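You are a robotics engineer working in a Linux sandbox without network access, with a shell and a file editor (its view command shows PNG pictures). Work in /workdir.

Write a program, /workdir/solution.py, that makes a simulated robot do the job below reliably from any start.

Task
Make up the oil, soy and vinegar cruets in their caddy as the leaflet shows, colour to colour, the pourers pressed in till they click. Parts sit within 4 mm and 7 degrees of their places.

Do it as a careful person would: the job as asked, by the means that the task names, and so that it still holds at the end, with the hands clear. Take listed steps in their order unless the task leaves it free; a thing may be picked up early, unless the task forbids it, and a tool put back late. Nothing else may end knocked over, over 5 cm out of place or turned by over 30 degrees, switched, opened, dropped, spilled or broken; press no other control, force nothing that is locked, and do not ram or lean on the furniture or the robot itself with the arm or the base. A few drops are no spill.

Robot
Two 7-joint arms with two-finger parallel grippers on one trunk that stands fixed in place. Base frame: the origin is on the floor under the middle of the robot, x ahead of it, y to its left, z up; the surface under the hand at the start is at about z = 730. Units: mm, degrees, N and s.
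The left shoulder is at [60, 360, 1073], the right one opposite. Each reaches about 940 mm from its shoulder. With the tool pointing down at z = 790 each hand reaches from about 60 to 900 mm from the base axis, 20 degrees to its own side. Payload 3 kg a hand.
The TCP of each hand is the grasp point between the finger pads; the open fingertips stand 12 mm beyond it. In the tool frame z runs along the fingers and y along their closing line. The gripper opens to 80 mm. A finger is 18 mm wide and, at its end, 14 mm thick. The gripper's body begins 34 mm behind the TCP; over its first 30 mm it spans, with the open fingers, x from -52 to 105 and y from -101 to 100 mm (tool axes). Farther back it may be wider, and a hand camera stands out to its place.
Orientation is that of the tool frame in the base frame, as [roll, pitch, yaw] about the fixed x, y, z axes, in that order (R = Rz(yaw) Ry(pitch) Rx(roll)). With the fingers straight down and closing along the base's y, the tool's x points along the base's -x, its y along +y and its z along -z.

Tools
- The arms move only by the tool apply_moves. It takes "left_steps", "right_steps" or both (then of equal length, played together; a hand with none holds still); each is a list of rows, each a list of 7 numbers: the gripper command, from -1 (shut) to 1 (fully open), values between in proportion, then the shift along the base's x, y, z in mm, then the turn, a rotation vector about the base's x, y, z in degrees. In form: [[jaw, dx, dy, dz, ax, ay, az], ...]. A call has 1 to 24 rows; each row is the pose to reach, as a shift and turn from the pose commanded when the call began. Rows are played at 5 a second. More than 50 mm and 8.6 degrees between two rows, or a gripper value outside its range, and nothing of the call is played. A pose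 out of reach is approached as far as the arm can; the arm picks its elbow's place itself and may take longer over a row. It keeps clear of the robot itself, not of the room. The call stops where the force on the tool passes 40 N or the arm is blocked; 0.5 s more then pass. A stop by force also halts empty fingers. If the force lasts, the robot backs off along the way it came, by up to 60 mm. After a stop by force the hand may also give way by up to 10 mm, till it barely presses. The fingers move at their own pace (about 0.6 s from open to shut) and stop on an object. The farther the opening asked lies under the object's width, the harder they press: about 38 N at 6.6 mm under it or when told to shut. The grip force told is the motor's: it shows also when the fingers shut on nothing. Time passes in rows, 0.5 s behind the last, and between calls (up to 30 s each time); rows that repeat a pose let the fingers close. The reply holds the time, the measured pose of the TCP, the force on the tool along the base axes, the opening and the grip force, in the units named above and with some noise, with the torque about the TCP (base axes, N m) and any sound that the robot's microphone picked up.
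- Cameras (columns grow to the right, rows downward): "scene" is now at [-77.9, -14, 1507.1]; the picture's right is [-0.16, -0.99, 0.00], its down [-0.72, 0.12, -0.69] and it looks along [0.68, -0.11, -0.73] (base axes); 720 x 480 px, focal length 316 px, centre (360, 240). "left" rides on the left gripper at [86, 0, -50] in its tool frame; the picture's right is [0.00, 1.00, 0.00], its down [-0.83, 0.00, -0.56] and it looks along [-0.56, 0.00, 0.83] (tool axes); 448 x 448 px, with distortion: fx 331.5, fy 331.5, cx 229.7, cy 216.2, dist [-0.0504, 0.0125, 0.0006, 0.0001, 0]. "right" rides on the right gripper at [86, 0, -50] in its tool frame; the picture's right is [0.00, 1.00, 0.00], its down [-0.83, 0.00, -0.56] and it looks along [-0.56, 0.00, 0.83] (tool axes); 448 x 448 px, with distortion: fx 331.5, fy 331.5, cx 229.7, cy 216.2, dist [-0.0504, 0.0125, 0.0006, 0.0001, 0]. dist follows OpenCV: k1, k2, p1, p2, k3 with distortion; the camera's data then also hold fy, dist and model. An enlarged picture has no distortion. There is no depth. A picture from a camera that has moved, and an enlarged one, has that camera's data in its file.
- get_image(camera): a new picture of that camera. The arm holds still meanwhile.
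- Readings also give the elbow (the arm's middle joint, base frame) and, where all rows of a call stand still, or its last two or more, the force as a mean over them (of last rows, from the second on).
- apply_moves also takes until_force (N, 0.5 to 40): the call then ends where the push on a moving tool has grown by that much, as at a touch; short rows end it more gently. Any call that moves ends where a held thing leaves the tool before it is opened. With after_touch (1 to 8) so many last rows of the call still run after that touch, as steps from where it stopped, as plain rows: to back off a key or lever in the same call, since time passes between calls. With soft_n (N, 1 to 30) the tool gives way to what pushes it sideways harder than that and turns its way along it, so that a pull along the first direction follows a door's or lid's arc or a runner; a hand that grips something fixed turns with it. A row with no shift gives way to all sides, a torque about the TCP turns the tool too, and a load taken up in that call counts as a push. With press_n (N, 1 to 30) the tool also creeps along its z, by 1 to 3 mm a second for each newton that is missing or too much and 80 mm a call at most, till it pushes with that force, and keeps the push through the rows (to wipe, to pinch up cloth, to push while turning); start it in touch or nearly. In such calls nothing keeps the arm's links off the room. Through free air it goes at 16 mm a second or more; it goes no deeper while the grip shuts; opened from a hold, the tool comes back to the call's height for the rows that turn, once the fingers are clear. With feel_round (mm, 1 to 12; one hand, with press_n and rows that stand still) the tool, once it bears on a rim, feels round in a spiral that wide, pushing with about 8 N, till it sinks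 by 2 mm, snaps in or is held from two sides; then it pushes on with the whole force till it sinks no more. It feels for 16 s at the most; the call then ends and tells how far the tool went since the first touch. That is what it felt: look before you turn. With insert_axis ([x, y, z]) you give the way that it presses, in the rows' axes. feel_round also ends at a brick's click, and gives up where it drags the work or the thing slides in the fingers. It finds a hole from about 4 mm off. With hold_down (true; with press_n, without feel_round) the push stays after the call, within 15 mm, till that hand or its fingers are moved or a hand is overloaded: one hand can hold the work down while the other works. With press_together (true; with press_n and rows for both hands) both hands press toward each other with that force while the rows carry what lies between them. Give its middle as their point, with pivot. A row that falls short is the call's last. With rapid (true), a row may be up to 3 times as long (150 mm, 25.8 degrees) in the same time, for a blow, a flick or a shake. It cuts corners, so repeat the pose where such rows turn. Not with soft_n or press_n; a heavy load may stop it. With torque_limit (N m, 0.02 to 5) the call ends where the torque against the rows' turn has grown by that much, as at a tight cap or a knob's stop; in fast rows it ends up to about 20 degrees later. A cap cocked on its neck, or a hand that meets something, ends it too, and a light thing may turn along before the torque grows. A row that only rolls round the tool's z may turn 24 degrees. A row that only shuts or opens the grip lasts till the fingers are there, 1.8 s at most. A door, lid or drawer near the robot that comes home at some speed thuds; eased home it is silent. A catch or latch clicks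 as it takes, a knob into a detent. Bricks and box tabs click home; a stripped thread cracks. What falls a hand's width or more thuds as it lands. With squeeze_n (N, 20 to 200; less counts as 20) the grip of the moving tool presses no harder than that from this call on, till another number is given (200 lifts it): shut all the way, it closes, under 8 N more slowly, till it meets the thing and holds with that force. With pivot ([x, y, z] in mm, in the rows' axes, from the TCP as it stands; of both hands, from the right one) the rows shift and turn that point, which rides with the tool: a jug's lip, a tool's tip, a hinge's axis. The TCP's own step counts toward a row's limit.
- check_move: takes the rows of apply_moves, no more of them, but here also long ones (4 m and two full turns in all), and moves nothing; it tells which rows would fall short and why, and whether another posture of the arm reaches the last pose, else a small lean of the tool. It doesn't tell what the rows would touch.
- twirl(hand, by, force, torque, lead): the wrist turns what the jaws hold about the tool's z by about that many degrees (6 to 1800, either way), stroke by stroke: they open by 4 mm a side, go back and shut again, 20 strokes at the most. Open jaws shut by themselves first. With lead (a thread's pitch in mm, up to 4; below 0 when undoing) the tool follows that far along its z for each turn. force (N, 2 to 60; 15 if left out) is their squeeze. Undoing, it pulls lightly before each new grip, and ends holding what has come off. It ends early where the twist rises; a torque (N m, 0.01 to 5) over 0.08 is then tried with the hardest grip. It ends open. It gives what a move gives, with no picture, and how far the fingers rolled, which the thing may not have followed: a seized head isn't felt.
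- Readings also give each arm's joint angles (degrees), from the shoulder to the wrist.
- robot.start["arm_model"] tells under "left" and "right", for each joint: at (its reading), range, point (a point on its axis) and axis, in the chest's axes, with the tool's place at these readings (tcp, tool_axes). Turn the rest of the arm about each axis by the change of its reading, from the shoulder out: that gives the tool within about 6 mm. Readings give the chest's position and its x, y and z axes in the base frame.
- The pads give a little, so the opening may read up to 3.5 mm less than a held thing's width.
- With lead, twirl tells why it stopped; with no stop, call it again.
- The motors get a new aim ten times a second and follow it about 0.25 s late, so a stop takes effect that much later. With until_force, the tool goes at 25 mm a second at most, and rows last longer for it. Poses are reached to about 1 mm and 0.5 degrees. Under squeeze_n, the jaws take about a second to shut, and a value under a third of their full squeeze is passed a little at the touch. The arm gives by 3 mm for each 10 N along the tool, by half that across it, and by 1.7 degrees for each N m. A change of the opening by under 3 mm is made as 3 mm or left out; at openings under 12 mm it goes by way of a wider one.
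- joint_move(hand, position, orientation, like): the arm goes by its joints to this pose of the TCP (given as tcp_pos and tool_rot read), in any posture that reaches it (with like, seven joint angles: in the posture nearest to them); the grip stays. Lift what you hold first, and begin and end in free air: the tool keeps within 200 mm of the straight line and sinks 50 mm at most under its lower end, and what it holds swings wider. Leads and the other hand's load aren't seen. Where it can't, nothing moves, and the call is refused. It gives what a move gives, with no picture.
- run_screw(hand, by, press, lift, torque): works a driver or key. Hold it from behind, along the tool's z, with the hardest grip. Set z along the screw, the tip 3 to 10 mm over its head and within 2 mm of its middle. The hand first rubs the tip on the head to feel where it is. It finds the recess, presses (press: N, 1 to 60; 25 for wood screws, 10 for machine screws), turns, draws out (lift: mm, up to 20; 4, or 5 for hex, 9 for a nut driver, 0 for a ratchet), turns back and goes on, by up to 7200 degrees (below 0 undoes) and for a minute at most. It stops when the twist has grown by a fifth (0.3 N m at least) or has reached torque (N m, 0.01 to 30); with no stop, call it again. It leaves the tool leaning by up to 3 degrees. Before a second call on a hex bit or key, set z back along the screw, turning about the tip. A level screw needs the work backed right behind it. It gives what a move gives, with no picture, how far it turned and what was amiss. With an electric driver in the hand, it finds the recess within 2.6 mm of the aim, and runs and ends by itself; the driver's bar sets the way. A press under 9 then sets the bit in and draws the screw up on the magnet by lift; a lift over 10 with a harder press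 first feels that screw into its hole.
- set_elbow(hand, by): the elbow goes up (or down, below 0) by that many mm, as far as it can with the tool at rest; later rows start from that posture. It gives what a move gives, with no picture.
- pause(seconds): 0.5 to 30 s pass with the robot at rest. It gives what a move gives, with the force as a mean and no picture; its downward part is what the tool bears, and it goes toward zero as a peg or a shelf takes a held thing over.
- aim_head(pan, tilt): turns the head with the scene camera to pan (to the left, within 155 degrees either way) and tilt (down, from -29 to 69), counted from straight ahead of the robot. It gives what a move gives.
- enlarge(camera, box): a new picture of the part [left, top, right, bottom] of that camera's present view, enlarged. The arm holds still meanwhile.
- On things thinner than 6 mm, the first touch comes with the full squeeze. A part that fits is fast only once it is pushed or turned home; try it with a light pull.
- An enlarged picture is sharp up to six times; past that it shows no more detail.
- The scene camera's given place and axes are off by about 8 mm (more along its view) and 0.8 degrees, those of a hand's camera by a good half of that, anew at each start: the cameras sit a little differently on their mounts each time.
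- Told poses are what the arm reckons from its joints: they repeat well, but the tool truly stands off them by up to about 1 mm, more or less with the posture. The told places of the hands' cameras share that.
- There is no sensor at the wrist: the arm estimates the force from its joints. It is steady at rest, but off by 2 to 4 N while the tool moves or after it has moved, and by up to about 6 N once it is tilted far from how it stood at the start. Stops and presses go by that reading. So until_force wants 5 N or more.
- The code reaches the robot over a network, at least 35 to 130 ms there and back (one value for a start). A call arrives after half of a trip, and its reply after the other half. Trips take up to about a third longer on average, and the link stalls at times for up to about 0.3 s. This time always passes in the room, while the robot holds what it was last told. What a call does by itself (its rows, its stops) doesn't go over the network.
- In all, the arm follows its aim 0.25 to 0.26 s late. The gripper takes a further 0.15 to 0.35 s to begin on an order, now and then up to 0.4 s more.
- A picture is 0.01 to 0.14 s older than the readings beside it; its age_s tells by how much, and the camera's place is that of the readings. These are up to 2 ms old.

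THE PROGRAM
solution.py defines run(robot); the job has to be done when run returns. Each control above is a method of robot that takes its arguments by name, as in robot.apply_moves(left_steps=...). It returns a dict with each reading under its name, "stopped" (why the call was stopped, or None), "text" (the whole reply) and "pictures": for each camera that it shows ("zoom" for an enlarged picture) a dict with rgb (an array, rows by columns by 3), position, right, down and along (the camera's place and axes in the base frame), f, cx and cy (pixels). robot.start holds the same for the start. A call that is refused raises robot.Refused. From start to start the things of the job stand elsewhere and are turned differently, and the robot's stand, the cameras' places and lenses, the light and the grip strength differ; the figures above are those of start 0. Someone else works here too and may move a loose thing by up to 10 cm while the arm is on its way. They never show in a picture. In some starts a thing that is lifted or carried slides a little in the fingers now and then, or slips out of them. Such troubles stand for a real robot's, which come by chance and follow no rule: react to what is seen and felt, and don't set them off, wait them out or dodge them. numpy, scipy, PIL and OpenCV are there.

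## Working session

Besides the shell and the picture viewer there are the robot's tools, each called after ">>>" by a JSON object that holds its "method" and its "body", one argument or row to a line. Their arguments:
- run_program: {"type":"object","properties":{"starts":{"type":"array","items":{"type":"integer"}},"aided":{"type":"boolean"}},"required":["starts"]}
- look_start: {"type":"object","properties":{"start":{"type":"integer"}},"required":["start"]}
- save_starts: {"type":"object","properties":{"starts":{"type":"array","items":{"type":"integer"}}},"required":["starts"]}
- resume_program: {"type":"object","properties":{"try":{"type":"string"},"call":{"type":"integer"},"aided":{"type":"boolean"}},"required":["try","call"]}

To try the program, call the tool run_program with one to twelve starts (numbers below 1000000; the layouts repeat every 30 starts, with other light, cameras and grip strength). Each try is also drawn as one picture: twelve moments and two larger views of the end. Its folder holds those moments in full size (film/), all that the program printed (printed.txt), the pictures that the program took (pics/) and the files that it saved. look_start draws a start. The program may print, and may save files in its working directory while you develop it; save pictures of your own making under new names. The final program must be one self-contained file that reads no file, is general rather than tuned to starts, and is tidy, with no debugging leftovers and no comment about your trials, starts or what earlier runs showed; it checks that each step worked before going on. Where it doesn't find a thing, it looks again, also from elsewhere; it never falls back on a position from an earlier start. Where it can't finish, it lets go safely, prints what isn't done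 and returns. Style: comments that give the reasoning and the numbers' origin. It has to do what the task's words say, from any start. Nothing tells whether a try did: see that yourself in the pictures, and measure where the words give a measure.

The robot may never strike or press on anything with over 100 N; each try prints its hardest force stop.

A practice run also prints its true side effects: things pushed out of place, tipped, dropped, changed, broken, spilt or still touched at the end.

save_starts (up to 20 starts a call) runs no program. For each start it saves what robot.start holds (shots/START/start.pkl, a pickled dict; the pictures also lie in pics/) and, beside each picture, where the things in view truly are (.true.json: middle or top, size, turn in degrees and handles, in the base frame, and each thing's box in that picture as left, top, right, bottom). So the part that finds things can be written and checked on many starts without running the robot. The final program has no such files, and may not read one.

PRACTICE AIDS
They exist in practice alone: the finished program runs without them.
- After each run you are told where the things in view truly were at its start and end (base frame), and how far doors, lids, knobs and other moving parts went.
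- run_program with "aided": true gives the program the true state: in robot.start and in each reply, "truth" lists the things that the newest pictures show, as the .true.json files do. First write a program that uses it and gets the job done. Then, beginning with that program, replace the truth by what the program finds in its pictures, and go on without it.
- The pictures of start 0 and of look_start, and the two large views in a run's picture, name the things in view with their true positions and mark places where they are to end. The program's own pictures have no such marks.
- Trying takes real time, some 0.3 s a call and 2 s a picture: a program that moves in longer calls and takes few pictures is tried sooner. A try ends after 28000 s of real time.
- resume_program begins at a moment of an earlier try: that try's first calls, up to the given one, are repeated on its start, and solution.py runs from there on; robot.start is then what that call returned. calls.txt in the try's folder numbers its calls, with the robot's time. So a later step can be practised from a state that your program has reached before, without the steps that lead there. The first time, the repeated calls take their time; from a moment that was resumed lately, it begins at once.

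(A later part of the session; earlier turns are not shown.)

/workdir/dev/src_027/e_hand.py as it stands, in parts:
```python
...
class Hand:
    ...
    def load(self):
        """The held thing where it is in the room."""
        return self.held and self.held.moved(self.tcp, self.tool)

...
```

>>> {"method": "run_program", "body": {
  "starts": [60,62,66,68,69,71,72,74,80,82,88,89]
}}

```text
start 60: the program ran to its end; ended at 1028 s after 569 calls; force stops 0; side effects: none; picture: runs/027_start60/film.png
truly, at the start (base frame, mm): oil cruet middle [680.0, 246.0, 812.0], turned 144.0 degrees; drip ring middle [632.0, -342.0, 748.0], turned -77.0 degrees; dust cap middle [866.0, -41.0, 745.0], turned 12.0 degrees; soy cruet middle [708.0, 112.0, 812.0], turned -147.0 degrees; drip ring middle [574.0, -563.0, 736.0], turned -165.0 degrees; dust cap middle [800.0, -431.0, 757.0], turned 66.0 degrees; vinegar cruet middle [511.0, -111.0, 812.0], turned 104.0 degrees; drip ring middle [505.0, -373.0, 748.0], turned 159.0 degrees; dust cap middle [737.0, -433.0, 757.0], turned -75.0 degrees; pourer middle [770.0, -253.0, 758.0], turned -165.0 degrees; pourer middle [759.0, -385.0, 758.0], turned 152.0 degrees; pourer middle [671.0, -505.0, 758.0], turned 6.0 degrees; bottle caddy middle [653.0, -120.0, 762.0], turned -90.0 degrees; long bamboo board middle [673.0, -120.0, 745.0], turned -90.0 degrees
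truly, at the end (base frame, mm): oil cruet middle [654.0, -32.0, 826.0], turned 133.0 degrees; drip ring middle [655.0, -32.0, 882.0], turned -44.0 degrees; dust cap middle [654.0, -32.0, 933.0], turned 157.0 degrees; soy cruet middle [653.0, -120.0, 826.0], turned -162.0 degrees; drip ring middle [652.0, -119.0, 882.0], turned -115.0 degrees; dust cap middle [654.0, -208.0, 933.0], turned 72.0 degrees; vinegar cruet middle [653.0, -208.0, 826.0], turned 88.0 degrees; drip ring middle [653.0, -209.0, 882.0], turned 177.0 degrees; dust cap middle [653.0, -119.0, 933.0], turned -60.0 degrees; pourer middle [654.0, -32.0, 911.0], turned -116.0 degrees; pourer middle [653.0, -120.0, 911.0], turned 34.0 degrees; pourer middle [653.0, -208.0, 911.0], turned 89.0 degrees
Setback: the red cruet has slipped out of the fingers
Setback: the green pourer has slipped out of the fingers

start 62: the program ran to its end; ended at 965 s after 546 calls; force stops 0; side effects: none; picture: runs/027_start62/film.png
truly, at the start (base frame, mm): oil cruet middle [752.0, 194.0, 812.0], turned 92.0 degrees; drip ring middle [557.0, -132.0, 748.0], turned -148.0 degrees; dust cap middle [734.0, -174.0, 757.0], turned -153.0 degrees; soy cruet middle [664.0, 229.0, 812.0], turned 97.0 degrees; drip ring middle [579.0, -462.0, 748.0], turned 145.0 degrees; dust cap middle [821.0, -448.0, 757.0], turned -32.0 degrees; vinegar cruet middle [565.0, 115.0, 812.0], turned -178.0 degrees; drip ring middle [494.0, -373.0, 744.0], turned -135.0 degrees; dust cap middle [772.0, -498.0, 757.0], turned -176.0 degrees; pourer middle [883.0, -210.0, 751.0], turned -164.0 degrees; pourer middle [674.0, -441.0, 758.0], turned 93.0 degrees; pourer middle [712.0, -512.0, 758.0], turned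 34.0 degrees; bottle caddy middle [653.0, -120.0, 762.0], turned -90.0 degrees; long bamboo board middle [673.0, -120.0, 745.0], turned -90.0 degrees
truly, at the end (base frame, mm): oil cruet middle [654.0, -32.0, 826.0], turned 77.0 degrees; drip ring middle [653.0, -32.0, 882.0], turned -127.0 degrees; dust cap middle [654.0, -33.0, 933.0], turned -62.0 degrees; soy cruet middle [653.0, -119.0, 826.0], turned 66.0 degrees; drip ring middle [653.0, -119.0, 882.0], turned 175.0 degrees; dust cap middle [654.0, -119.0, 933.0], turned -16.0 degrees; vinegar cruet middle [653.0, -208.0, 826.0], turned 151.0 degrees; drip ring middle [653.0, -208.0, 882.0], turned -103.0 degrees; dust cap middle [654.0, -208.0, 933.0], turned -178.0 degrees; pourer middle [654.0, -32.0, 911.0], turned -19.0 degrees; pourer middle [653.0, -119.0, 911.0], turned 108.0 degrees; pourer middle [653.0, -208.0, 911.0], turned 94.0 degrees

start 66: the program ran to its end; ended at 991 s after 575 calls; force stops 0; side effects: none; picture: runs/027_start66/film.png
truly, at the start (base frame, mm): oil cruet middle [852.0, 276.0, 812.0], turned 21.0 degrees; drip ring middle [584.0, -238.0, 748.0], turned 71.0 degrees; dust cap middle [800.0, -260.0, 757.0], turned -113.0 degrees; soy cruet middle [778.0, 418.0, 756.0], turned 2.0 degrees; drip ring middle [575.0, -348.0, 748.0], turned -66.0 degrees; dust cap middle [722.0, -360.0, 757.0], turned -66.0 degrees; vinegar cruet middle [603.0, 75.0, 812.0], turned 134.0 degrees; drip ring middle [603.0, -418.0, 748.0], turned 36.0 degrees; pourer middle [808.0, -88.0, 758.0], turned 146.0 degrees; pourer middle [821.0, -533.0, 747.0], turned 139.0 degrees; pourer middle [717.0, -576.0, 747.0], turned 90.0 degrees; bottle caddy middle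 [703.0, -70.0, 762.0], turned -90.0 degrees; long bamboo board middle [723.0, -70.0, 745.0], turned -90.0 degrees
truly, at the end (base frame, mm): oil cruet middle [703.0, 18.0, 826.0], turned -9.0 degrees; drip ring middle [703.0, 18.0, 882.0], turned 82.0 degrees; dust cap middle [703.0, 18.0, 933.0], turned -54.0 degrees; soy cruet middle [702.0, -69.0, 826.0], turned -13.0 degrees; drip ring middle [703.0, -69.0, 882.0], turned -55.0 degrees; dust cap middle [703.0, -69.0, 933.0], turned -81.0 degrees; vinegar cruet middle [704.0, -158.0, 826.0], turned 104.0 degrees; drip ring middle [704.0, -158.0, 882.0], turned 56.0 degrees; dust cap middle [704.0, -157.0, 933.0], turned 135.0 degrees; pourer middle [703.0, 18.0, 911.0], turned 108.0 degrees; pourer middle [702.0, -69.0, 911.0], turned -152.0 degrees; pourer middle [704.0, -158.0, 911.0], turned 71.0 degrees; green tray middle [473.0, -835.0, 745.0], turned -90.0 degrees
Setback: the green cruet has slipped out of the fingers

start 68: the program ran to its end; ended at 1022 s after 578 calls; force stops 0; side effects: none; picture: runs/027_start68/film.png
truly, at the start (base frame, mm): oil cruet middle [791.0, 420.0, 812.0], turned -170.0 degrees; drip ring middle [571.0, 134.0, 748.0], turned -127.0 degrees; dust cap middle [800.0, 77.0, 757.0], turned 132.0 degrees; soy cruet middle [753.0, 269.0, 812.0], turned 78.0 degrees; drip ring middle [556.0, -254.0, 748.0], turned -36.0 degrees; dust cap middle [774.0, -212.0, 757.0], turned 114.0 degrees; vinegar cruet middle [647.0, 358.0, 812.0], turned 71.0 degrees; drip ring middle [578.0, -343.0, 748.0], turned -117.0 degrees; dust cap middle [702.0, -388.0, 738.0], turned -180.0 degrees; pourer middle [834.0, -108.0, 759.0], turned -119.0 degrees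; pourer middle [708.0, -148.0, 759.0], turned -67.0 degrees; pourer middle [695.0, -293.0, 759.0], turned 125.0 degrees; bottle caddy middle [703.0, 30.0, 762.0], turned -90.0 degrees; long bamboo board middle [723.0, 30.0, 745.0], turned -90.0 degrees
truly, at the end (base frame, mm): oil cruet middle [704.0, 118.0, 826.0], turned 176.0 degrees; drip ring middle [703.0, 118.0, 882.0], turned -119.0 degrees; dust cap middle [704.0, 118.0, 933.0], turned 133.0 degrees; soy cruet middle [703.0, 30.0, 826.0], turned 48.0 degrees; drip ring middle [702.0, 31.0, 882.0], turned 5.0 degrees; dust cap middle [703.0, 31.0, 933.0], turned 133.0 degrees; vinegar cruet middle [703.0, -59.0, 826.0], turned 41.0 degrees; drip ring middle [704.0, -59.0, 882.0], turned -73.0 degrees; dust cap middle [704.0, -59.0, 933.0], turned -67.0 degrees; pourer middle [704.0, 118.0, 911.0], turned 120.0 degrees; pourer middle [703.0, 30.0, 911.0], turned -71.0 degrees; pourer middle [703.0, -59.0, 911.0], turned 110.0 degrees; green tray middle [473.0, -735.0, 745.0], turned -90.0 degrees
Setback: the black cap is not under the fingers
Setback: the black cap has slipped out of the fingers

start 69: the program ran to its end; ended at 1489 s after 655 calls; force stops 0; side effects: none; picture: runs/027_start69/film.png
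truly, at the start (base frame, mm): oil cruet middle [729.0, 146.0, 812.0], turned -177.0 degrees; drip ring middle [563.0, -110.0, 748.0], turned -134.0 degrees; dust cap middle [761.0, -441.0, 757.0], turned -44.0 degrees; soy cruet middle [645.0, -21.0, 812.0], turned 114.0 degrees; drip ring middle [538.0, -658.0, 736.0], turned 90.0 degrees; dust cap middle [726.0, -519.0, 757.0], turned 142.0 degrees; vinegar cruet middle [404.0, -75.0, 756.0], turned -87.0 degrees; drip ring middle [531.0, -567.0, 748.0], turned 24.0 degrees; dust cap middle [716.0, -575.0, 757.0], turned 22.0 degrees; pourer middle [906.0, -274.0, 747.0], turned 172.0 degrees; pourer middle [658.0, -498.0, 758.0], turned 65.0 degrees; pourer middle [714.0, -700.0, 751.0], turned 133.0 degrees; bottle caddy middle [653.0, -220.0, 762.0], turned -90.0 degrees; long bamboo board middle [673.0, -220.0, 745.0], turned -90.0 degrees
truly, at the end (base frame, mm): oil cruet middle [653.0, -132.0, 826.0], turned 153.0 degrees; drip ring middle [653.0, -132.0, 882.0], turned -170.0 degrees; dust cap middle [653.0, -219.0, 933.0], turned 46.0 degrees; soy cruet middle [653.0, -219.0, 826.0], turned 99.0 degrees; drip ring middle [652.0, -219.0, 882.0], turned 132.0 degrees; dust cap middle [653.0, -307.0, 933.0], turned 158.0 degrees; vinegar cruet middle [653.0, -307.0, 826.0], turned -15.0 degrees; drip ring middle [653.0, -307.0, 882.0], turned 57.0 degrees; dust cap middle [716.0, -575.0, 757.0], turned 22.0 degrees; pourer middle [909.0, -274.0, 747.0], turned 173.0 degrees; pourer middle [653.0, -219.0, 911.0], turned -176.0 degrees; pourer middle [653.0, -307.0, 911.0], turned -5.0 degrees
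Setback: there is no free way for the right hand
Setback: there is no free way for the right hand
Setback: there is no free way for the right hand
Setback: there is no free way for the right hand
Setback: there is no way to take the red pourer
Setback: there is no way to take the red pourer
Setback: there is no way to take the red pourer
Setback: the green pourer has slipped out of the fingers
Setback: the blue pourer has slipped out of the fingers
Setback: there is no way to take the red pourer
Setback: there is no way to take the red pourer
Setback: there is no way to take the red pourer
Setback: there is no way to take the red pourer
Setback: there is no way to take the red pourer
Setback: there is no way to take the red pourer
Setback: there is no way to take the red pourer
Setback: there is no way to take the red pourer
Not done: the pourer of the red set is not in its place.
Not done: the cap of the red set is not in its place.

start 71: the program ran to its end; ended at 1296 s after 726 calls; force stops 0; side effects: none; picture: runs/027_start71/film.png
truly, at the start (base frame, mm): oil cruet middle [938.0, 194.0, 755.0], turned -91.0 degrees; drip ring middle [522.0, -308.0, 748.0], turned -167.0 degrees; dust cap middle [732.0, -223.0, 757.0], turned -127.0 degrees; soy cruet middle [724.0, 274.0, 812.0], turned 62.0 degrees; drip ring middle [531.0, -374.0, 748.0], turned 110.0 degrees; dust cap middle [650.0, -329.0, 757.0], turned -17.0 degrees; vinegar cruet middle [416.0, -276.0, 756.0], turned 90.0 degrees; drip ring middle [553.0, -466.0, 748.0], turned -171.0 degrees; dust cap middle [792.0, -511.0, 757.0], turned -90.0 degrees; pourer middle [744.0, -326.0, 758.0], turned -114.0 degrees; pourer middle [728.0, -395.0, 758.0], turned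 -124.0 degrees; pourer middle [733.0, -499.0, 758.0], turned 26.0 degrees; bottle caddy middle [653.0, -120.0, 762.0], turned -90.0 degrees; long bamboo board middle [673.0, -120.0, 745.0], turned -90.0 degrees
truly, at the end (base frame, mm): oil cruet middle [653.0, -31.0, 826.0], turned 146.0 degrees; drip ring middle [653.0, -31.0, 882.0], turned -127.0 degrees; dust cap middle [653.0, -121.0, 933.0], turned -48.0 degrees; soy cruet middle [653.0, -120.0, 826.0], turned 17.0 degrees; drip ring middle [653.0, -119.0, 882.0], turned 136.0 degrees; dust cap middle [653.0, -31.0, 933.0], turned -19.0 degrees; vinegar cruet middle [652.0, -208.0, 826.0], turned -120.0 degrees; drip ring middle [652.0, -208.0, 882.0], turned -150.0 degrees; dust cap middle [653.0, -208.0, 933.0], turned -45.0 degrees; pourer middle [653.0, -31.0, 911.0], turned 103.0 degrees; pourer middle [653.0, -120.0, 911.0], turned -19.0 degrees; pourer middle [652.0, -208.0, 911.0], turned 92.0 degrees
truly, parts that move: door lever turns from 0 (shut) to 40 (open) degrees: -0 at the start, -0 to -0 on the way, -0 at the end
Setback: the red cruet has slipped out of the fingers
Setback: the blue ring is not under the fingers
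Setback: the green pourer has slipped out of the fingers
Setback: the green pourer has slipped out of the fingers

start 72: the program ran to its end; ended at 965 s after 546 calls; force stops 0; side effects: none; picture: runs/027_start72/film.png
truly, at the start (base frame, mm): oil cruet middle [682.0, 357.0, 812.0], turned -143.0 degrees; drip ring middle [544.0, 24.0, 748.0], turned 60.0 degrees; dust cap middle [862.0, 108.0, 738.0], turned 93.0 degrees; soy cruet middle [784.0, 279.0, 812.0], turned -19.0 degrees; drip ring middle [508.0, -238.0, 748.0], turned -165.0 degrees; dust cap middle [769.0, -287.0, 757.0], turned -76.0 degrees; vinegar cruet middle [517.0, -56.0, 812.0], turned 81.0 degrees; drip ring middle [575.0, -278.0, 748.0], turned -54.0 degrees; dust cap middle [764.0, -323.0, 757.0], turned 93.0 degrees; pourer middle [793.0, 105.0, 758.0], turned 74.0 degrees; pourer middle [758.0, -205.0, 758.0], turned 82.0 degrees; pourer middle [655.0, -316.0, 758.0], turned 142.0 degrees; bottle caddy middle [653.0, 30.0, 762.0], turned -90.0 degrees; long bamboo board middle [673.0, 30.0, 745.0], turned -90.0 degrees
truly, at the end (base frame, mm): oil cruet middle [652.0, 118.0, 826.0], turned -158.0 degrees; drip ring middle [652.0, 117.0, 882.0], turned 56.0 degrees; dust cap middle [654.0, -58.0, 933.0], turned -108.0 degrees; soy cruet middle [653.0, 30.0, 826.0], turned -48.0 degrees; drip ring middle [652.0, 30.0, 882.0], turned -133.0 degrees; dust cap middle [652.0, 118.0, 933.0], turned 29.0 degrees; vinegar cruet middle [653.0, -58.0, 826.0], turned 80.0 degrees; drip ring middle [654.0, -58.0, 882.0], turned -33.0 degrees; dust cap middle [653.0, 30.0, 933.0], turned 134.0 degrees; pourer middle [652.0, 118.0, 911.0], turned -53.0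 degrees; pourer middle [653.0, 30.0, 911.0], turned 104.0 degrees; pourer middle [653.0, -58.0, 911.0], turned 77.0 degrees; green tray middle [423.0, -735.0, 745.0], turned -90.0 degrees
Setback: the blue pourer is not under the fingers

start 74: the program ran to its end; ended at 1005 s after 583 calls; force stops 0; side effects: none; picture: runs/027_start74/film.png
truly, at the start (base frame, mm): oil cruet middle [743.0, 273.0, 812.0], turned 96.0 degrees; drip ring middle [523.0, -43.0, 748.0], turned -55.0 degrees; dust cap middle [812.0, -93.0, 757.0], turned -17.0 degrees; soy cruet middle [840.0, 368.0, 812.0], turned -139.0 degrees; drip ring middle [548.0, -272.0, 748.0], turned 115.0 degrees; dust cap middle [704.0, -441.0, 738.0], turned 0.0 degrees; vinegar cruet middle [505.0, 131.0, 812.0], turned -26.0 degrees; drip ring middle [518.0, -356.0, 748.0], turned 114.0 degrees; dust cap middle [810.0, -437.0, 745.0], turned 179.0 degrees; pourer middle [770.0, -122.0, 759.0], turned -26.0 degrees; pourer middle [705.0, -329.0, 759.0], turned -92.0 degrees; pourer middle [790.0, -354.0, 758.0], turned -88.0 degrees; bottle caddy middle [653.0, -20.0, 762.0], turned -90.0 degrees; long bamboo board middle [673.0, -20.0, 745.0], turned -90.0 degrees
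truly, at the end (base frame, mm): oil cruet middle [654.0, 69.0, 826.0], turned 67.0 degrees; drip ring middle [654.0, 69.0, 882.0], turned -42.0 degrees; dust cap middle [654.0, 69.0, 933.0], turned -91.0 degrees; soy cruet middle [654.0, -19.0, 826.0], turned -169.0 degrees; drip ring middle [654.0, -20.0, 882.0], turned 130.0 degrees; dust cap middle [653.0, -109.0, 933.0], turned 24.0 degrees; vinegar cruet middle [653.0, -108.0, 826.0], turned -40.0 degrees; drip ring middle [652.0, -108.0, 882.0], turned 133.0 degrees; dust cap middle [654.0, -19.0, 933.0], turned -151.0 degrees; pourer middle [654.0, 69.0, 911.0], turned 37.0 degrees; pourer middle [654.0, -19.0, 911.0], turned 55.0 degrees; pourer middle [653.0, -108.0, 911.0], turned 62.0 degrees; green tray middle [423.0, -785.0, 745.0], turned -90.0 degrees
Setback: the blue ring is not under the fingers

start 80: the program ran to its end; ended at 922 s after 532 calls; force stops 0; side effects: none; picture: runs/027_start80/film.png
truly, at the start (base frame, mm): oil cruet middle [728.0, 528.0, 756.0], turned 178.0 degrees; drip ring middle [527.0, 124.0, 748.0], turned 23.0 degrees; dust cap middle [741.0, 134.0, 757.0], turned -154.0 degrees; soy cruet middle [788.0, 298.0, 812.0], turned -67.0 degrees; drip ring middle [496.0, -283.0, 745.0], turned 31.0 degrees; dust cap middle [816.0, -358.0, 757.0], turned -20.0 degrees; vinegar cruet middle [636.0, 328.0, 812.0], turned -15.0 degrees; drip ring middle [589.0, -259.0, 748.0], turned 91.0 degrees; dust cap middle [703.0, -297.0, 757.0], turned 169.0 degrees; pourer middle [745.0, 65.0, 758.0], turned 65.0 degrees; pourer middle [757.0, -213.0, 758.0], turned 54.0 degrees; pourer middle [738.0, -357.0, 758.0], turned -125.0 degrees; bottle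 caddy middle [653.0, 30.0, 762.0], turned -90.0 degrees; long bamboo board middle [673.0, 30.0, 745.0], turned -90.0 degrees
truly, at the end (base frame, mm): oil cruet middle [653.0, 118.0, 826.0], turned -112.0 degrees; drip ring middle [653.0, 118.0, 882.0], turned 67.0 degrees; dust cap middle [653.0, 119.0, 933.0], turned 116.0 degrees; soy cruet middle [654.0, 30.0, 826.0], turned -98.0 degrees; drip ring middle [653.0, 30.0, 882.0], turned -3.0 degrees; dust cap middle [653.0, -57.0, 933.0], turned 10.0 degrees; vinegar cruet middle [653.0, -58.0, 826.0], turned -45.0 degrees; drip ring middle [654.0, -58.0, 882.0], turned 106.0 degrees; dust cap middle [654.0, 31.0, 933.0], turned 139.0 degrees; pourer middle [653.0, 118.0, 911.0], turned 119.0 degrees; pourer middle [654.0, 30.0, 911.0], turned 123.0 degrees; pourer middle [653.0, -57.0, 911.0], turned -79.0 degrees; green tray middle [423.0, -735.0, 745.0], turned -90.0 degrees

start 82: the program ran to its end; ended at 969 s after 563 calls; force stops 0; side effects: none; picture: runs/027_start82/film.png
truly, at the start (base frame, mm): oil cruet middle [687.0, 188.0, 812.0], turned 73.0 degrees; drip ring middle [520.0, -98.0, 748.0], turned -31.0 degrees; dust cap middle [751.0, -52.0, 757.0], turned 96.0 degrees; soy cruet middle [823.0, 128.0, 812.0], turned -98.0 degrees; drip ring middle [588.0, -390.0, 748.0], turned -90.0 degrees; dust cap middle [643.0, -369.0, 757.0], turned 78.0 degrees; vinegar cruet middle [556.0, 152.0, 812.0], turned 91.0 degrees; drip ring middle [514.0, -518.0, 746.0], turned -60.0 degrees; dust cap middle [764.0, -545.0, 738.0], turned 4.0 degrees; pourer middle [735.0, -161.0, 758.0], turned 121.0 degrees; pourer middle [737.0, -382.0, 758.0], turned 175.0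 degrees; pourer middle [705.0, -508.0, 758.0], turned 166.0 degrees; bottle caddy middle [653.0, -120.0, 762.0], turned -90.0 degrees; long bamboo board middle [673.0, -120.0, 745.0], turned -90.0 degrees
truly, at the end (base frame, mm): oil cruet middle [654.0, -33.0, 826.0], turned 58.0 degrees; drip ring middle [653.0, -33.0, 882.0], turned -3.0 degrees; dust cap middle [654.0, -33.0, 933.0], turned 127.0 degrees; soy cruet middle [653.0, -120.0, 826.0], turned -127.0 degrees; drip ring middle [653.0, -120.0, 882.0], turned -68.0 degrees; dust cap middle [654.0, -120.0, 933.0], turned 92.0 degrees; vinegar cruet middle [653.0, -208.0, 826.0], turned 60.0 degrees; drip ring middle [653.0, -208.0, 882.0], turned -164.0 degrees; dust cap middle [654.0, -207.0, 933.0], turned 135.0 degrees; pourer middle [654.0, -33.0, 911.0], turned 52.0 degrees; pourer middle [653.0, -120.0, 911.0], turned 52.0 degrees; pourer middle [653.0, -208.0, 911.0], turned 49.0 degrees
truly, parts that move: door lever turns from 0 (shut) to 40 (open) degrees: -0 at the start, -0 to -0 on the way, -0 at the end

start 88: the program ran to its end; ended at 1205 s after 672 calls; force stops 0; side effects: none; picture: runs/027_start88/film.png
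truly, at the start (base frame, mm): oil cruet middle [684.0, 286.0, 755.0], turned 178.0 degrees; drip ring middle [621.0, -419.0, 748.0], turned -91.0 degrees; dust cap middle [770.0, -243.0, 757.0], turned -41.0 degrees; soy cruet middle [668.0, 86.0, 812.0], turned 160.0 degrees; drip ring middle [541.0, -501.0, 748.0], turned 153.0 degrees; dust cap middle [697.0, -637.0, 738.0], turned 180.0 degrees; vinegar cruet middle [547.0, -184.0, 812.0], turned -47.0 degrees; drip ring middle [528.0, -601.0, 748.0], turned 41.0 degrees; dust cap middle [816.0, -608.0, 757.0], turned -23.0 degrees; pourer middle [838.0, -238.0, 759.0], turned -53.0 degrees; pourer middle [788.0, -555.0, 759.0], turned -104.0 degrees; pourer middle [730.0, -548.0, 759.0], turned 49.0 degrees; bottle caddy middle [653.0, -220.0, 762.0], turned -90.0 degrees; long bamboo board middle [673.0, -220.0, 745.0], turned -90.0 degrees
truly, at the end (base frame, mm): oil cruet middle [654.0, -132.0, 826.0], turned -135.0 degrees; drip ring middle [654.0, -132.0, 882.0], turned -63.0 degrees; dust cap middle [654.0, -132.0, 933.0], turned -13.0 degrees; soy cruet middle [653.0, -220.0, 826.0], turned 147.0 degrees; drip ring middle [653.0, -221.0, 882.0], turned 168.0 degrees; dust cap middle [653.0, -308.0, 933.0], turned 124.0 degrees; vinegar cruet middle [653.0, -308.0, 826.0], turned -63.0 degrees; drip ring middle [653.0, -307.0, 882.0], turned 69.0 degrees; dust cap middle [653.0, -220.0, 933.0], turned 6.0 degrees; pourer middle [654.0, -132.0, 911.0], turned 5.0 degrees; pourer middle [653.0, -220.0, 911.0], turned 74.0 degrees; pourer middle [653.0, -308.0, 911.0], turned 48.0 degrees
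truly, parts that move: door lever turns from 0 (shut) to 40 (open) degrees: -0 at the start, -0 to -0 on the way, -0 at the end
Setback: the red ring is not under the fingers
Setback: the green ring has slipped out of the fingers
Setback: the green pourer has slipped out of the fingers
Setback: the green pourer has slipped out of the fingers

start 89: the program ran to its end; ended at 1152 s after 627 calls; force stops 0; side effects: none; picture: runs/027_start89/film.png
truly, at the start (base frame, mm): oil cruet middle [750.0, 219.0, 812.0], turned 144.0 degrees; drip ring middle [514.0, -150.0, 748.0], turned 78.0 degrees; dust cap middle [763.0, 10.0, 757.0], turned 149.0 degrees; soy cruet middle [938.0, 314.0, 756.0], turned -88.0 degrees; drip ring middle [508.0, -404.0, 748.0], turned 11.0 degrees; dust cap middle [756.0, -349.0, 757.0], turned 68.0 degrees; vinegar cruet middle [527.0, 183.0, 812.0], turned 45.0 degrees; drip ring middle [519.0, -327.0, 748.0], turned -111.0 degrees; dust cap middle [654.0, -273.0, 757.0], turned -178.0 degrees; pourer middle [751.0, -227.0, 759.0], turned -142.0 degrees; pourer middle [738.0, -438.0, 747.0], turned -155.0 degrees; pourer middle [803.0, -264.0, 758.0], turned 68.0 degrees; bottle caddy middle [653.0, -20.0, 762.0], turned -90.0 degrees; long bamboo board middle [673.0, -20.0, 745.0], turned -90.0 degrees; cruet leaflet middle [945.0, -338.0, 863.0], turned -90.0 degrees
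truly, at the end (base frame, mm): oil cruet middle [653.0, 69.0, 826.0], turned 130.0 degrees; drip ring middle [654.0, 70.0, 882.0], turned 97.0 degrees; dust cap middle [654.0, 70.0, 933.0], turned 89.0 degrees; soy cruet middle [654.0, -19.0, 826.0], turned 86.0 degrees; drip ring middle [654.0, -19.0, 882.0], turned 43.0 degrees; dust cap middle [654.0, -106.0, 933.0], turned 99.0 degrees; vinegar cruet middle [653.0, -107.0, 826.0], turned 30.0 degrees; drip ring middle [654.0, -107.0, 882.0], turned -81.0 degrees; dust cap middle [654.0, -19.0, 933.0], turned -164.0 degrees; pourer middle [653.0, 69.0, 911.0], turned 26.0 degrees; pourer middle [654.0, -19.0, 911.0], turned -99.0 degrees; pourer middle [653.0, -107.0, 911.0], turned 104.0 degrees; green tray middle [423.0, -785.0, 745.0], turned -90.0 degrees
```

```bash
cd /workdir; ls runs/027_start69 runs/027_start69/film; ls runs/027_start69/pics | wc -l; sed -n 50,110p runs/027_start69/calls.txt | tr '\n' ';'; cat dev/sim.py
```

```text
runs/027_start69:
calls.txt
film
film.png
pics
printed.txt
solution.py

runs/027_start69/film:
00_0s.png
01_34s.png
02_73s.png
03_179s.png
04_260s.png
05_363s.png
06_452s.png
07_622s.png
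08_870s.png
09_1076s.png
10_1303s.png
11_1489s.png
498
50 86.2 s apply_moves;51 89.4 s apply_moves;52 89.5 s enlarge;53 93.2 s apply_moves;54 93.2 s enlarge;55 128.7 s apply_moves;56 129.9 s apply_moves;57 130.0 s get_image;58 130.1 s enlarge;59 133.5 s apply_moves;60 133.7 s get_image;61 133.8 s enlarge;62 157.1 s apply_moves;63 157.2 s enlarge;64 158.2 s apply_moves;65 160.4 s apply_moves;66 161.8 s apply_moves;67 163.3 s apply_moves;68 163.4 s enlarge;69 178.6 s apply_moves;70 192.4 s apply_moves;71 205.9 s apply_moves;72 221.3 s apply_moves;73 223.8 s apply_moves;74 225.2 s apply_moves;75 226.9 s apply_moves;76 232.4 s apply_moves;77 234.1 s apply_moves;78 234.2 s get_image;79 236.6 s apply_moves;80 236.7 s get_image;81 239.2 s apply_moves;82 239.3 s get_image;83 241.7 s apply_moves;84 241.8 s get_image;85 244.4 s apply_moves;86 244.5 s get_image;87 247.0 s apply_moves;88 247.3 s get_image;89 249.7 s apply_moves;90 249.8 s get_image;91 252.3 s apply_moves;92 252.4 s get_image;93 254.8 s apply_moves;94 254.9 s get_image;95 258.6 s apply_moves;96 260.2 s apply_moves;97 260.4 s get_image;98 263.0 s apply_moves;99 263.1 s get_image;100 265.5 s apply_moves;101 265.6 s get_image;102 268.1 s apply_moves;103 268.2 s get_image;104 270.8 s apply_moves;105 270.9 s get_image;106 273.3 s apply_moves;107 273.5 s get_image;108 275.9 s apply_moves;109 276.0 s get_image;110 278.6 s apply_moves;# kinematic dry run of the job on a true layout, with perfect sight:  python3 dev/sim.py 0 1 2 [-v]
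exec(open('/workdir/dev/dv.py').read())
import io,contextlib,traceback
class Fake:
    class Refused(Exception): pass
    def __init__(s,n):
        s.start=pickle.load(open(f'/workdir/shots/{n}/start.pkl','rb'))
        s.arm={h:Arm(h,s.start) for h in('left','right')}; s.j={h:np.array(s.start[h+'_joint angles']) for h in s.arm}; s.w={h:80. for h in s.arm}
        s.calls=Counter(); s.worst=(99,None); s.minspare=99; s.job=None
    def reply(s):
        o={'stopped':None,'heard':'snap'}
        for h,a in s.arm.items():
            _,_,t,R=a.chain(s.j[h][None])
            o.update({h+'_tcp_pos':t[0],h+'_tool_rot':Rotation.from_matrix(R[0]).as_euler('xyz',degrees=True),h+'_joint angles':s.j[h],h+'_width':s.w[h],h+'_grip_force':5})
        return o
    def apply_moves(s,left_steps=None,right_steps=None,**k):
        s.calls['move']+=1
        h='left' if left_steps else 'right'; r=np.array(left_steps or right_steps); a=s.arm[h]
        hand=s.job.hands[h=='right']
        _,_,t,R=a.chain(s.j[h][None])
        P=pose_of(t+r[:,1:4],turn(r[:,4:])@R[0],hand.pose[5])
        post,spare=a.follow(s.j[h],P[:,None]); s.j[h]=post[-1,0]
        if spare[0]<s.minspare: s.minspare=spare[0]
        if spare[0]<0: print('  LIMIT',h,spare,P[-1],s.j[h])
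        w=(r[-1,0]+1)*40
        s.w[h]=hand.grasp.grip.width if w==0 and hand.grasp else w; hand.sent=hand.pose
        return s.reply()
    def joint_move(s,hand,position,orientation,like):
        s.calls['unwind']+=1; a=s.arm[hand]; _,_,t,R=a.chain(np.array(like)[None])
        goal=a.pose(np.array(position),Rotation.from_euler('xyz',orientation,degrees=True).as_matrix())
        s.j[hand]=a.follow(np.array(like),np.linspace(a.pose(t[0],R[0]),goal,12)[:,None])[0][-1,0]
        return s.reply()
FAR_POURERS={2:([883.76,-210.39,750.41],[.36,-.82,.43]),5:([874.73,-8.06,746.44],[.99,.12,-.04]),9:([906.3,-274.41,746.5],[.14,.99,0]),10:([873.4,-57.3,746.4],[.19,.98,0])}
def layout(n,sign=1):
    T=truth(n); get=lambda name:[t for t in T if name in t['name']]
    c=get('caddy')[0]['centre'] if get('caddy') else np.array(get('green tr')[0]['centre'])+[230,765,0]; b=[c[0]+20,c[1],745]; L=get('leaflet')
    wells=[Thing(WELL,k,[c[0],c[1]+d,742]) for k,d in zip(COLOURS,(88,0,-88))]
    leaf=np.array([L[0]['centre'][0]-96.5,L[0]['centre'][1],90+L[0]['yaw']]) if L else np.r_[b[:2]+np.array({1:(178,-280),2:(180,-336),4:(180,-280),7:(176,-280),11:(184,-312)}.get(n,(174,-300))),0]
    parts=[]; bc=np.array(b,float)
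    for shape,name in((CRUET,'cruet'),(RING,'ring'),(POURER,'pourer'),(CAP,'cap')):
        for i,t in enumerate([t for t in get(name) if 'leaflet' not in t['name']]):
            m=np.array(t['centre'],float); ax=UP
            col='black' if shape is CAP else COLOURS[('oil','soy','vinegar').index(t['name'].split()[0])] if shape is CRUET else COLOURS[i]
            out=(m-bc)[:2]/BOARD_HALF; out=np.eye(3)[abs(out).argmax()]*np.sign(out[abs(out).argmax()])
            if shape is POURER: ax=heading(t['yaw']+180)*np.sin(np.radians(t['tilt']))+UP*np.cos(np.radians(t['tilt'])); m[2]+=.35
            elif t['tilt']>80:
                ax=heading(t['yaw']+90); ax=ax*(sign if shape is CAP else np.sign(ax@out)); m[2]=730+shape.radius
            elif t['tilt']>3: ax=np.cos(np.radians(t['tilt']))*UP+np.sin(np.radians(t['tilt']))*out
            elif shape is CAP: m[2]+=.5
            if shape is POURER and m[0]>860 and n in FAR_POURERS: m,ax=map(np.array,FAR_POURERS[n]); ax=unit(ax)
            parts.append(Thing(shape,col,m-ax*shape.length/2,ax))
    return wells,np.array([b[0],b[1],0.]),leaf,parts,bool(L)
def fit(things,*a,**k): return [1.0]*len(things)
def match(*a,**k): return np.ones(1),1.0
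Hand.look=lambda s:s.view()
Hand.zoom=lambda s,*a:s.view()
Job.update=lambda s,*v:None
Job.gauge=lambda s,h:None
Job.refined=lambda s,p,v,r:(1.0,p)
def dry(n,verbose=False,sign=1):
    R=Fake(n); J=R.job=Job(R); wells,board,leaf,parts,hasL=layout(n,sign)
    def set_out(shift):
        J.sweep(0); J.wells=wells; J.lay_out(board,leaf); J.parts=parts
        for h in J.hands: J.tour(h)
    J.set_out=set_out
    buf=io.StringIO(); t=time.process_time()
    with contextlib.redirect_stdout(buf):
        try: J.work()
        except Exception: traceback.print_exc(file=buf)
    L=buf.getvalue().splitlines()
    moves=[l for l in L if ': seat' in l or ': move' in l]
    print(f'start {n}: parts {len(parts)+len(J.placed)} placed {len(J.placed)} moves {len(moves)} {dict(R.calls)} spare {R.minspare:.0f} cpu {time.process_time()-t:.0f} leaflet {hasL}')
    seen=set()
    for l in L:
        hard=l in moves and float(l.split('cost ')[1].split()[0])>9
        if (verbose and not l.startswith('  DBG')) or hard or ('DBG' not in l and l not in seen): print('   ',l[:200]); seen.add(l)
    return J
if __name__=='__main__':
    for a in sys.argv[1:]:
        if a[0]!='-': dry(int(a),'-v' in sys.argv,-1 if '-s' in sys.argv else 1); sys.stdout.flush()
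```

View /workdir/runs/027_start69/film.png

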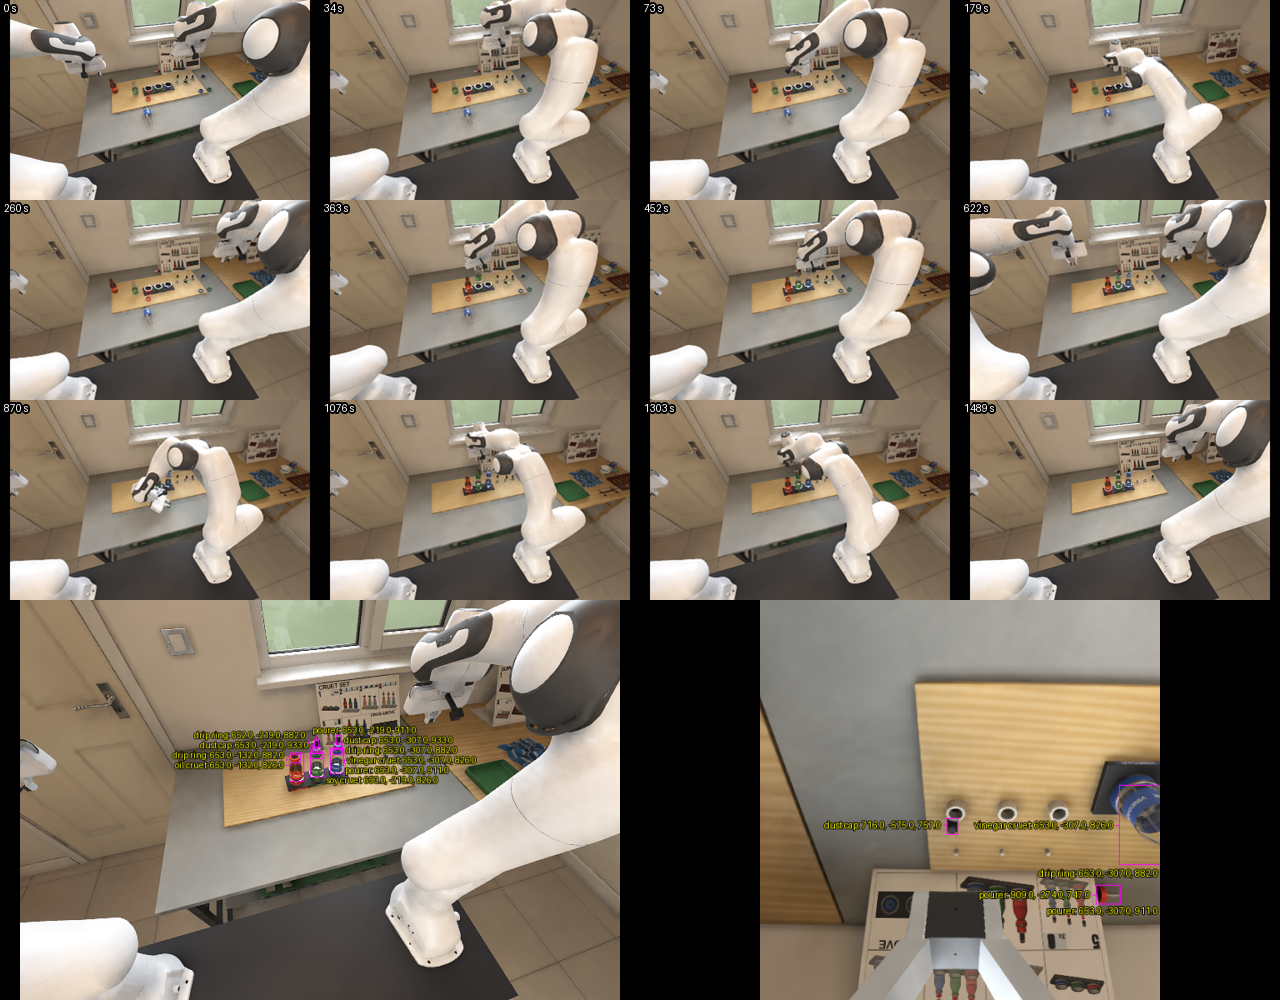

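```bash
cd /workdir && export OMP_NUM_THREADS=1 OPENBLAS_NUM_THREADS=1; timeout 560 python3 dev/sim.py 9 -v 2>&1 | cut -c1-200 | head -40; ls runs/027_start69/pics | sed -n 60,100p | tr '\n' ' '
```

```text
start 9: parts 11 placed 0 moves 1 {'move': 87} spare -325 cpu 108 leaflet False
    DBG early red pourer [ 906.3  -274.41  746.5 ] 18.6 None
    DBG early green pourer [ 658.   -498.    758.35] 4.4 4.4
    DBG early blue pourer [ 714.   -700.    751.35] 3.8 3.8
    DBG early black cap [ 761.  -441.   757.5] 1.7 1.7
    DBG early black cap [ 726.  -519.   757.5] 1.7 1.7
    DBG early black cap [ 716.  -575.   757.5] 5.3 5.3
    DBG red pourer: move right cost 18.7 (52, 8.8, 0.6, 0, 0) 24.8 lean 90 [ 906.19 -254.2   754.58   -2.8   -19.8   -98.05]
    Setback: there is no free way for the right hand
    Setback: there is no free way for the right hand
    Setback: there is no free way for the right hand
    Setback: there is no free way for the right hand
      LIMIT right [-99.] [ 906.16 -254.2   730.     -2.8   -19.81  -98.05] [ 10.9   90.4  -10.88  25.78   5.49  44.78 107.63]
      LIMIT right [-2.43] [ 902.99 -254.69  730.82   -2.75  -20.06  -98.04] [ 10.9   90.4  -10.88  25.78   5.49  44.78 107.63]
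      LIMIT right [-34.49] [ 902.99 -254.69  765.82   -2.75  -20.06  -98.04] [  9.22  96.27 -11.54   9.75   5.61  54.74 108.04]
    Setback: there is no free way for the right hand
      LIMIT right [-48.24] [ 902.99 -254.69  810.82   -2.75  -20.06  -98.04] [  8.46  96.37 -11.61   2.88   5.56  61.41 107.96]
      LIMIT right [-99.2] [ 853.38 -260.88  810.82   -2.75  -20.06  -98.04] [  5.44 110.66 -12.17 -22.51   4.96  72.17 109.08]
    Setback: there is no free way for the right hand
      LIMIT right [-102.92] [ 853.38 -260.88  855.82   -2.75  -20.06  -98.04] [  5.33 107.8  -11.99 -24.46   5.13  76.93 108.75]
      LIMIT right [-135.38] [ 803.76 -267.08  855.82   -2.75  -20.06  -98.04] [  3.36 117.08 -12.42 -40.66   4.66  83.66 109.31]
    Setback: there is no free way for the right hand
      LIMIT right [-136.6] [ 803.76 -267.08  900.82   -2.75  -20.06  -98.04] [  3.48 113.14 -12.1  -41.3    4.96  88.21 108.96]
      LIMIT right [-163.18] [ 754.15 -273.27  900.82   -2.75  -20.06  -98.04] [  1.91 120.66 -12.47 -54.57   4.57  93.83 109.33]
    Setback: there is no free way for the right hand
      LIMIT right [-163.2] [ 754.15 -273.27  945.82   -2.75  -20.06  -98.04] [  2.21 115.8  -12.02 -54.26   4.98  98.36 109.  ]
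      LIMIT right [-185.92] [ 704.53 -279.46  945.82   -2.75  -20.06  -98.04] [  0.88 122.15 -12.34 -65.95   4.69 103.6  109.27]
    Setback: there is no free way for the right hand
      LIMIT right [-185.6] [ 704.53 -279.46  990.82   -2.75  -20.06  -98.04] [  1.33 116.36 -11.75 -64.73   5.21 108.17 108.97]
      LIMIT right [-204.74] [ 654.92 -285.65  990.82   -2.75  -20.06  -98.04] [  0.22 121.65 -11.98 -75.36   5.06 113.43 109.22]
    Setback: no camera gets a view of the green cruet
      LIMIT right [-204.05] [ 654.92 -285.65 1035.82   -2.75  -20.06  -98.04] [  0.8  114.92 -11.24 -73.2    5.64 118.   108.94]
      LIMIT right [-219.94] [ 605.3  -291.85 1035.82   -2.75  -20.06  -98.04] [ -0.1  119.03 -11.31 -82.96   5.68 123.58 109.2 ]
    Setback: no camera gets a view of the green cruet
      LIMIT right [-238.18] [ 555.69 -298.04 1035.82   -2.75  -20.06  -98.04] [ -0.88 122.56 -11.34 -92.09   5.77 129.12 109.42]
    Setback: no camera gets a view of the green cruet
      LIMIT right [-255.38] [ 506.07 -304.23 1035.82   -2.75  -20.06  -98.04] [  -1.53  125.46  -11.29 -100.69    5.92  134.79  109.64]
    Setback: no camera gets a view of the green cruet
      LIMIT right [-271.63] [ 456.46 -310.42 1035.82   -2.75  -20.06  -98.04] [  -2.02  127.56  -11.09 -108.81    6.19  140.79  109.87]
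    Setback: no camera gets a view of the blue cruet
080_zoom.png 085_zoom.json 085_zoom.png 100_left.json 100_left.png 102_left.json 102_left.png 104_left.json 104_left.png 106_left.json 106_left.png 108_left.json 108_left.png 111_left.json 111_left.png 113_left.json 113_left.png 115_left.json 115_left.png 117_left.json 117_left.png 121_right.json 121_right.png 123_right.json 123_right.png 125_right.json 125_right.png 127_right.json 127_right.png 129_right.json 129_right.png 131_right.json 131_right.png 134_right.json 134_right.png 136_right.json 136_right.png 138_right.json 138_right.png 142_left.json 142_left.png 
```

```bash
cd /workdir && python3 - <<'E'
import json,glob,os
fs=sorted(glob.glob('/workdir/runs/027_start69/pics/*.json'),key=lambda f:int(os.path.basename(f).split('_')[0]))
for f in fs[28:40]:
    d=json.load(open(f)); print(os.path.basename(f),{k:d[k] for k in ('position','right','along','f') if k in d})
E
sed -n 1,54p runs/027_start69/calls.txt | grep -c -E "get_image|enlarge"; python3 -c "
import json
print([t for t in json.load(open('/workdir/shots/9/pics/000_scene.true.json'))['things'] if 'leaflet' in t['name']],[t for t in json.load(open('/workdir/shots/9/pics/000_right.true.json'))['things'] if 'leaflet' in t['name']])"; grep -n "board" runs/025_start9/printed.txt
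```

```text
077_zoom.json {'position': [774.1, -167.0, 869.9], 'right': [0.6331, 0.7741, 0.0007], 'along': [0.6283, -0.5133, -0.5845], 'f': 916.5}
080_zoom.json {'position': [898.1, -163.7, 837.1], 'right': [0.932, -0.1247, 0.3404], 'along': [0.2046, -0.5943, -0.7777], 'f': 642.4}
085_zoom.json {'position': [899.4, -164.7, 826.0], 'right': [0.9292, -0.1236, 0.3484], 'along': [0.2109, -0.5967, -0.7742], 'f': 497.2}
100_left.json {'position': [363.1, 599.8, 1140.2], 'right': [-0.0019, 1.0, 0.0031], 'along': [0.5639, 0.0036, -0.8258], 'f': 331.5}
102_left.json {'position': [363.4, 360.3, 1140.1], 'right': [0.0036, 1.0, 0.0007], 'along': [0.563, -0.0015, -0.8265], 'f': 331.5}
104_left.json {'position': [363.5, 120.4, 1140.0], 'right': [0.0033, 1.0, 0.0004], 'along': [0.5632, -0.0015, -0.8263], 'f': 331.5}
106_left.json {'position': [586.0, 120.6, 1136.6], 'right': [0.0018, 1.0, -0.0031], 'along': [0.2445, -0.0034, -0.9697], 'f': 331.5}
108_left.json {'position': [585.9, 360.8, 1136.5], 'right': [0.0012, 1.0, 0.0021], 'along': [0.2476, 0.0018, -0.9689], 'f': 331.5}
111_left.json {'position': [585.4, 600.6, 1136.6], 'right': [0.0015, 1.0, 0.0021], 'along': [0.2471, 0.0016, -0.969], 'f': 331.5}
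113_left.json {'position': [368.9, 600.3, 1176.3], 'right': [0.0004, 1.0, 0.0023], 'along': [0.0797, 0.0023, -0.9968], 'f': 331.5}
115_left.json {'position': [369.8, 360.4, 1176.3], 'right': [0.001, 1.0, -0.0006], 'along': [0.0772, -0.0007, -0.997], 'f': 331.5}
117_left.json {'position': [369.8, 120.9, 1176.1], 'right': [0.0009, 1.0, -0.0001], 'along': [0.0772, -0.0002, -0.997], 'f': 331.5}
22
[] []
1:DBG board [ 672.87 -221.16   -0.07] leaflet [ 174.   -300.26    1.  ] wells [ 652.82 -132.02  742.09] [ 652.83 -220.32  741.99] [ 652.84 -308.65  741.91]
```

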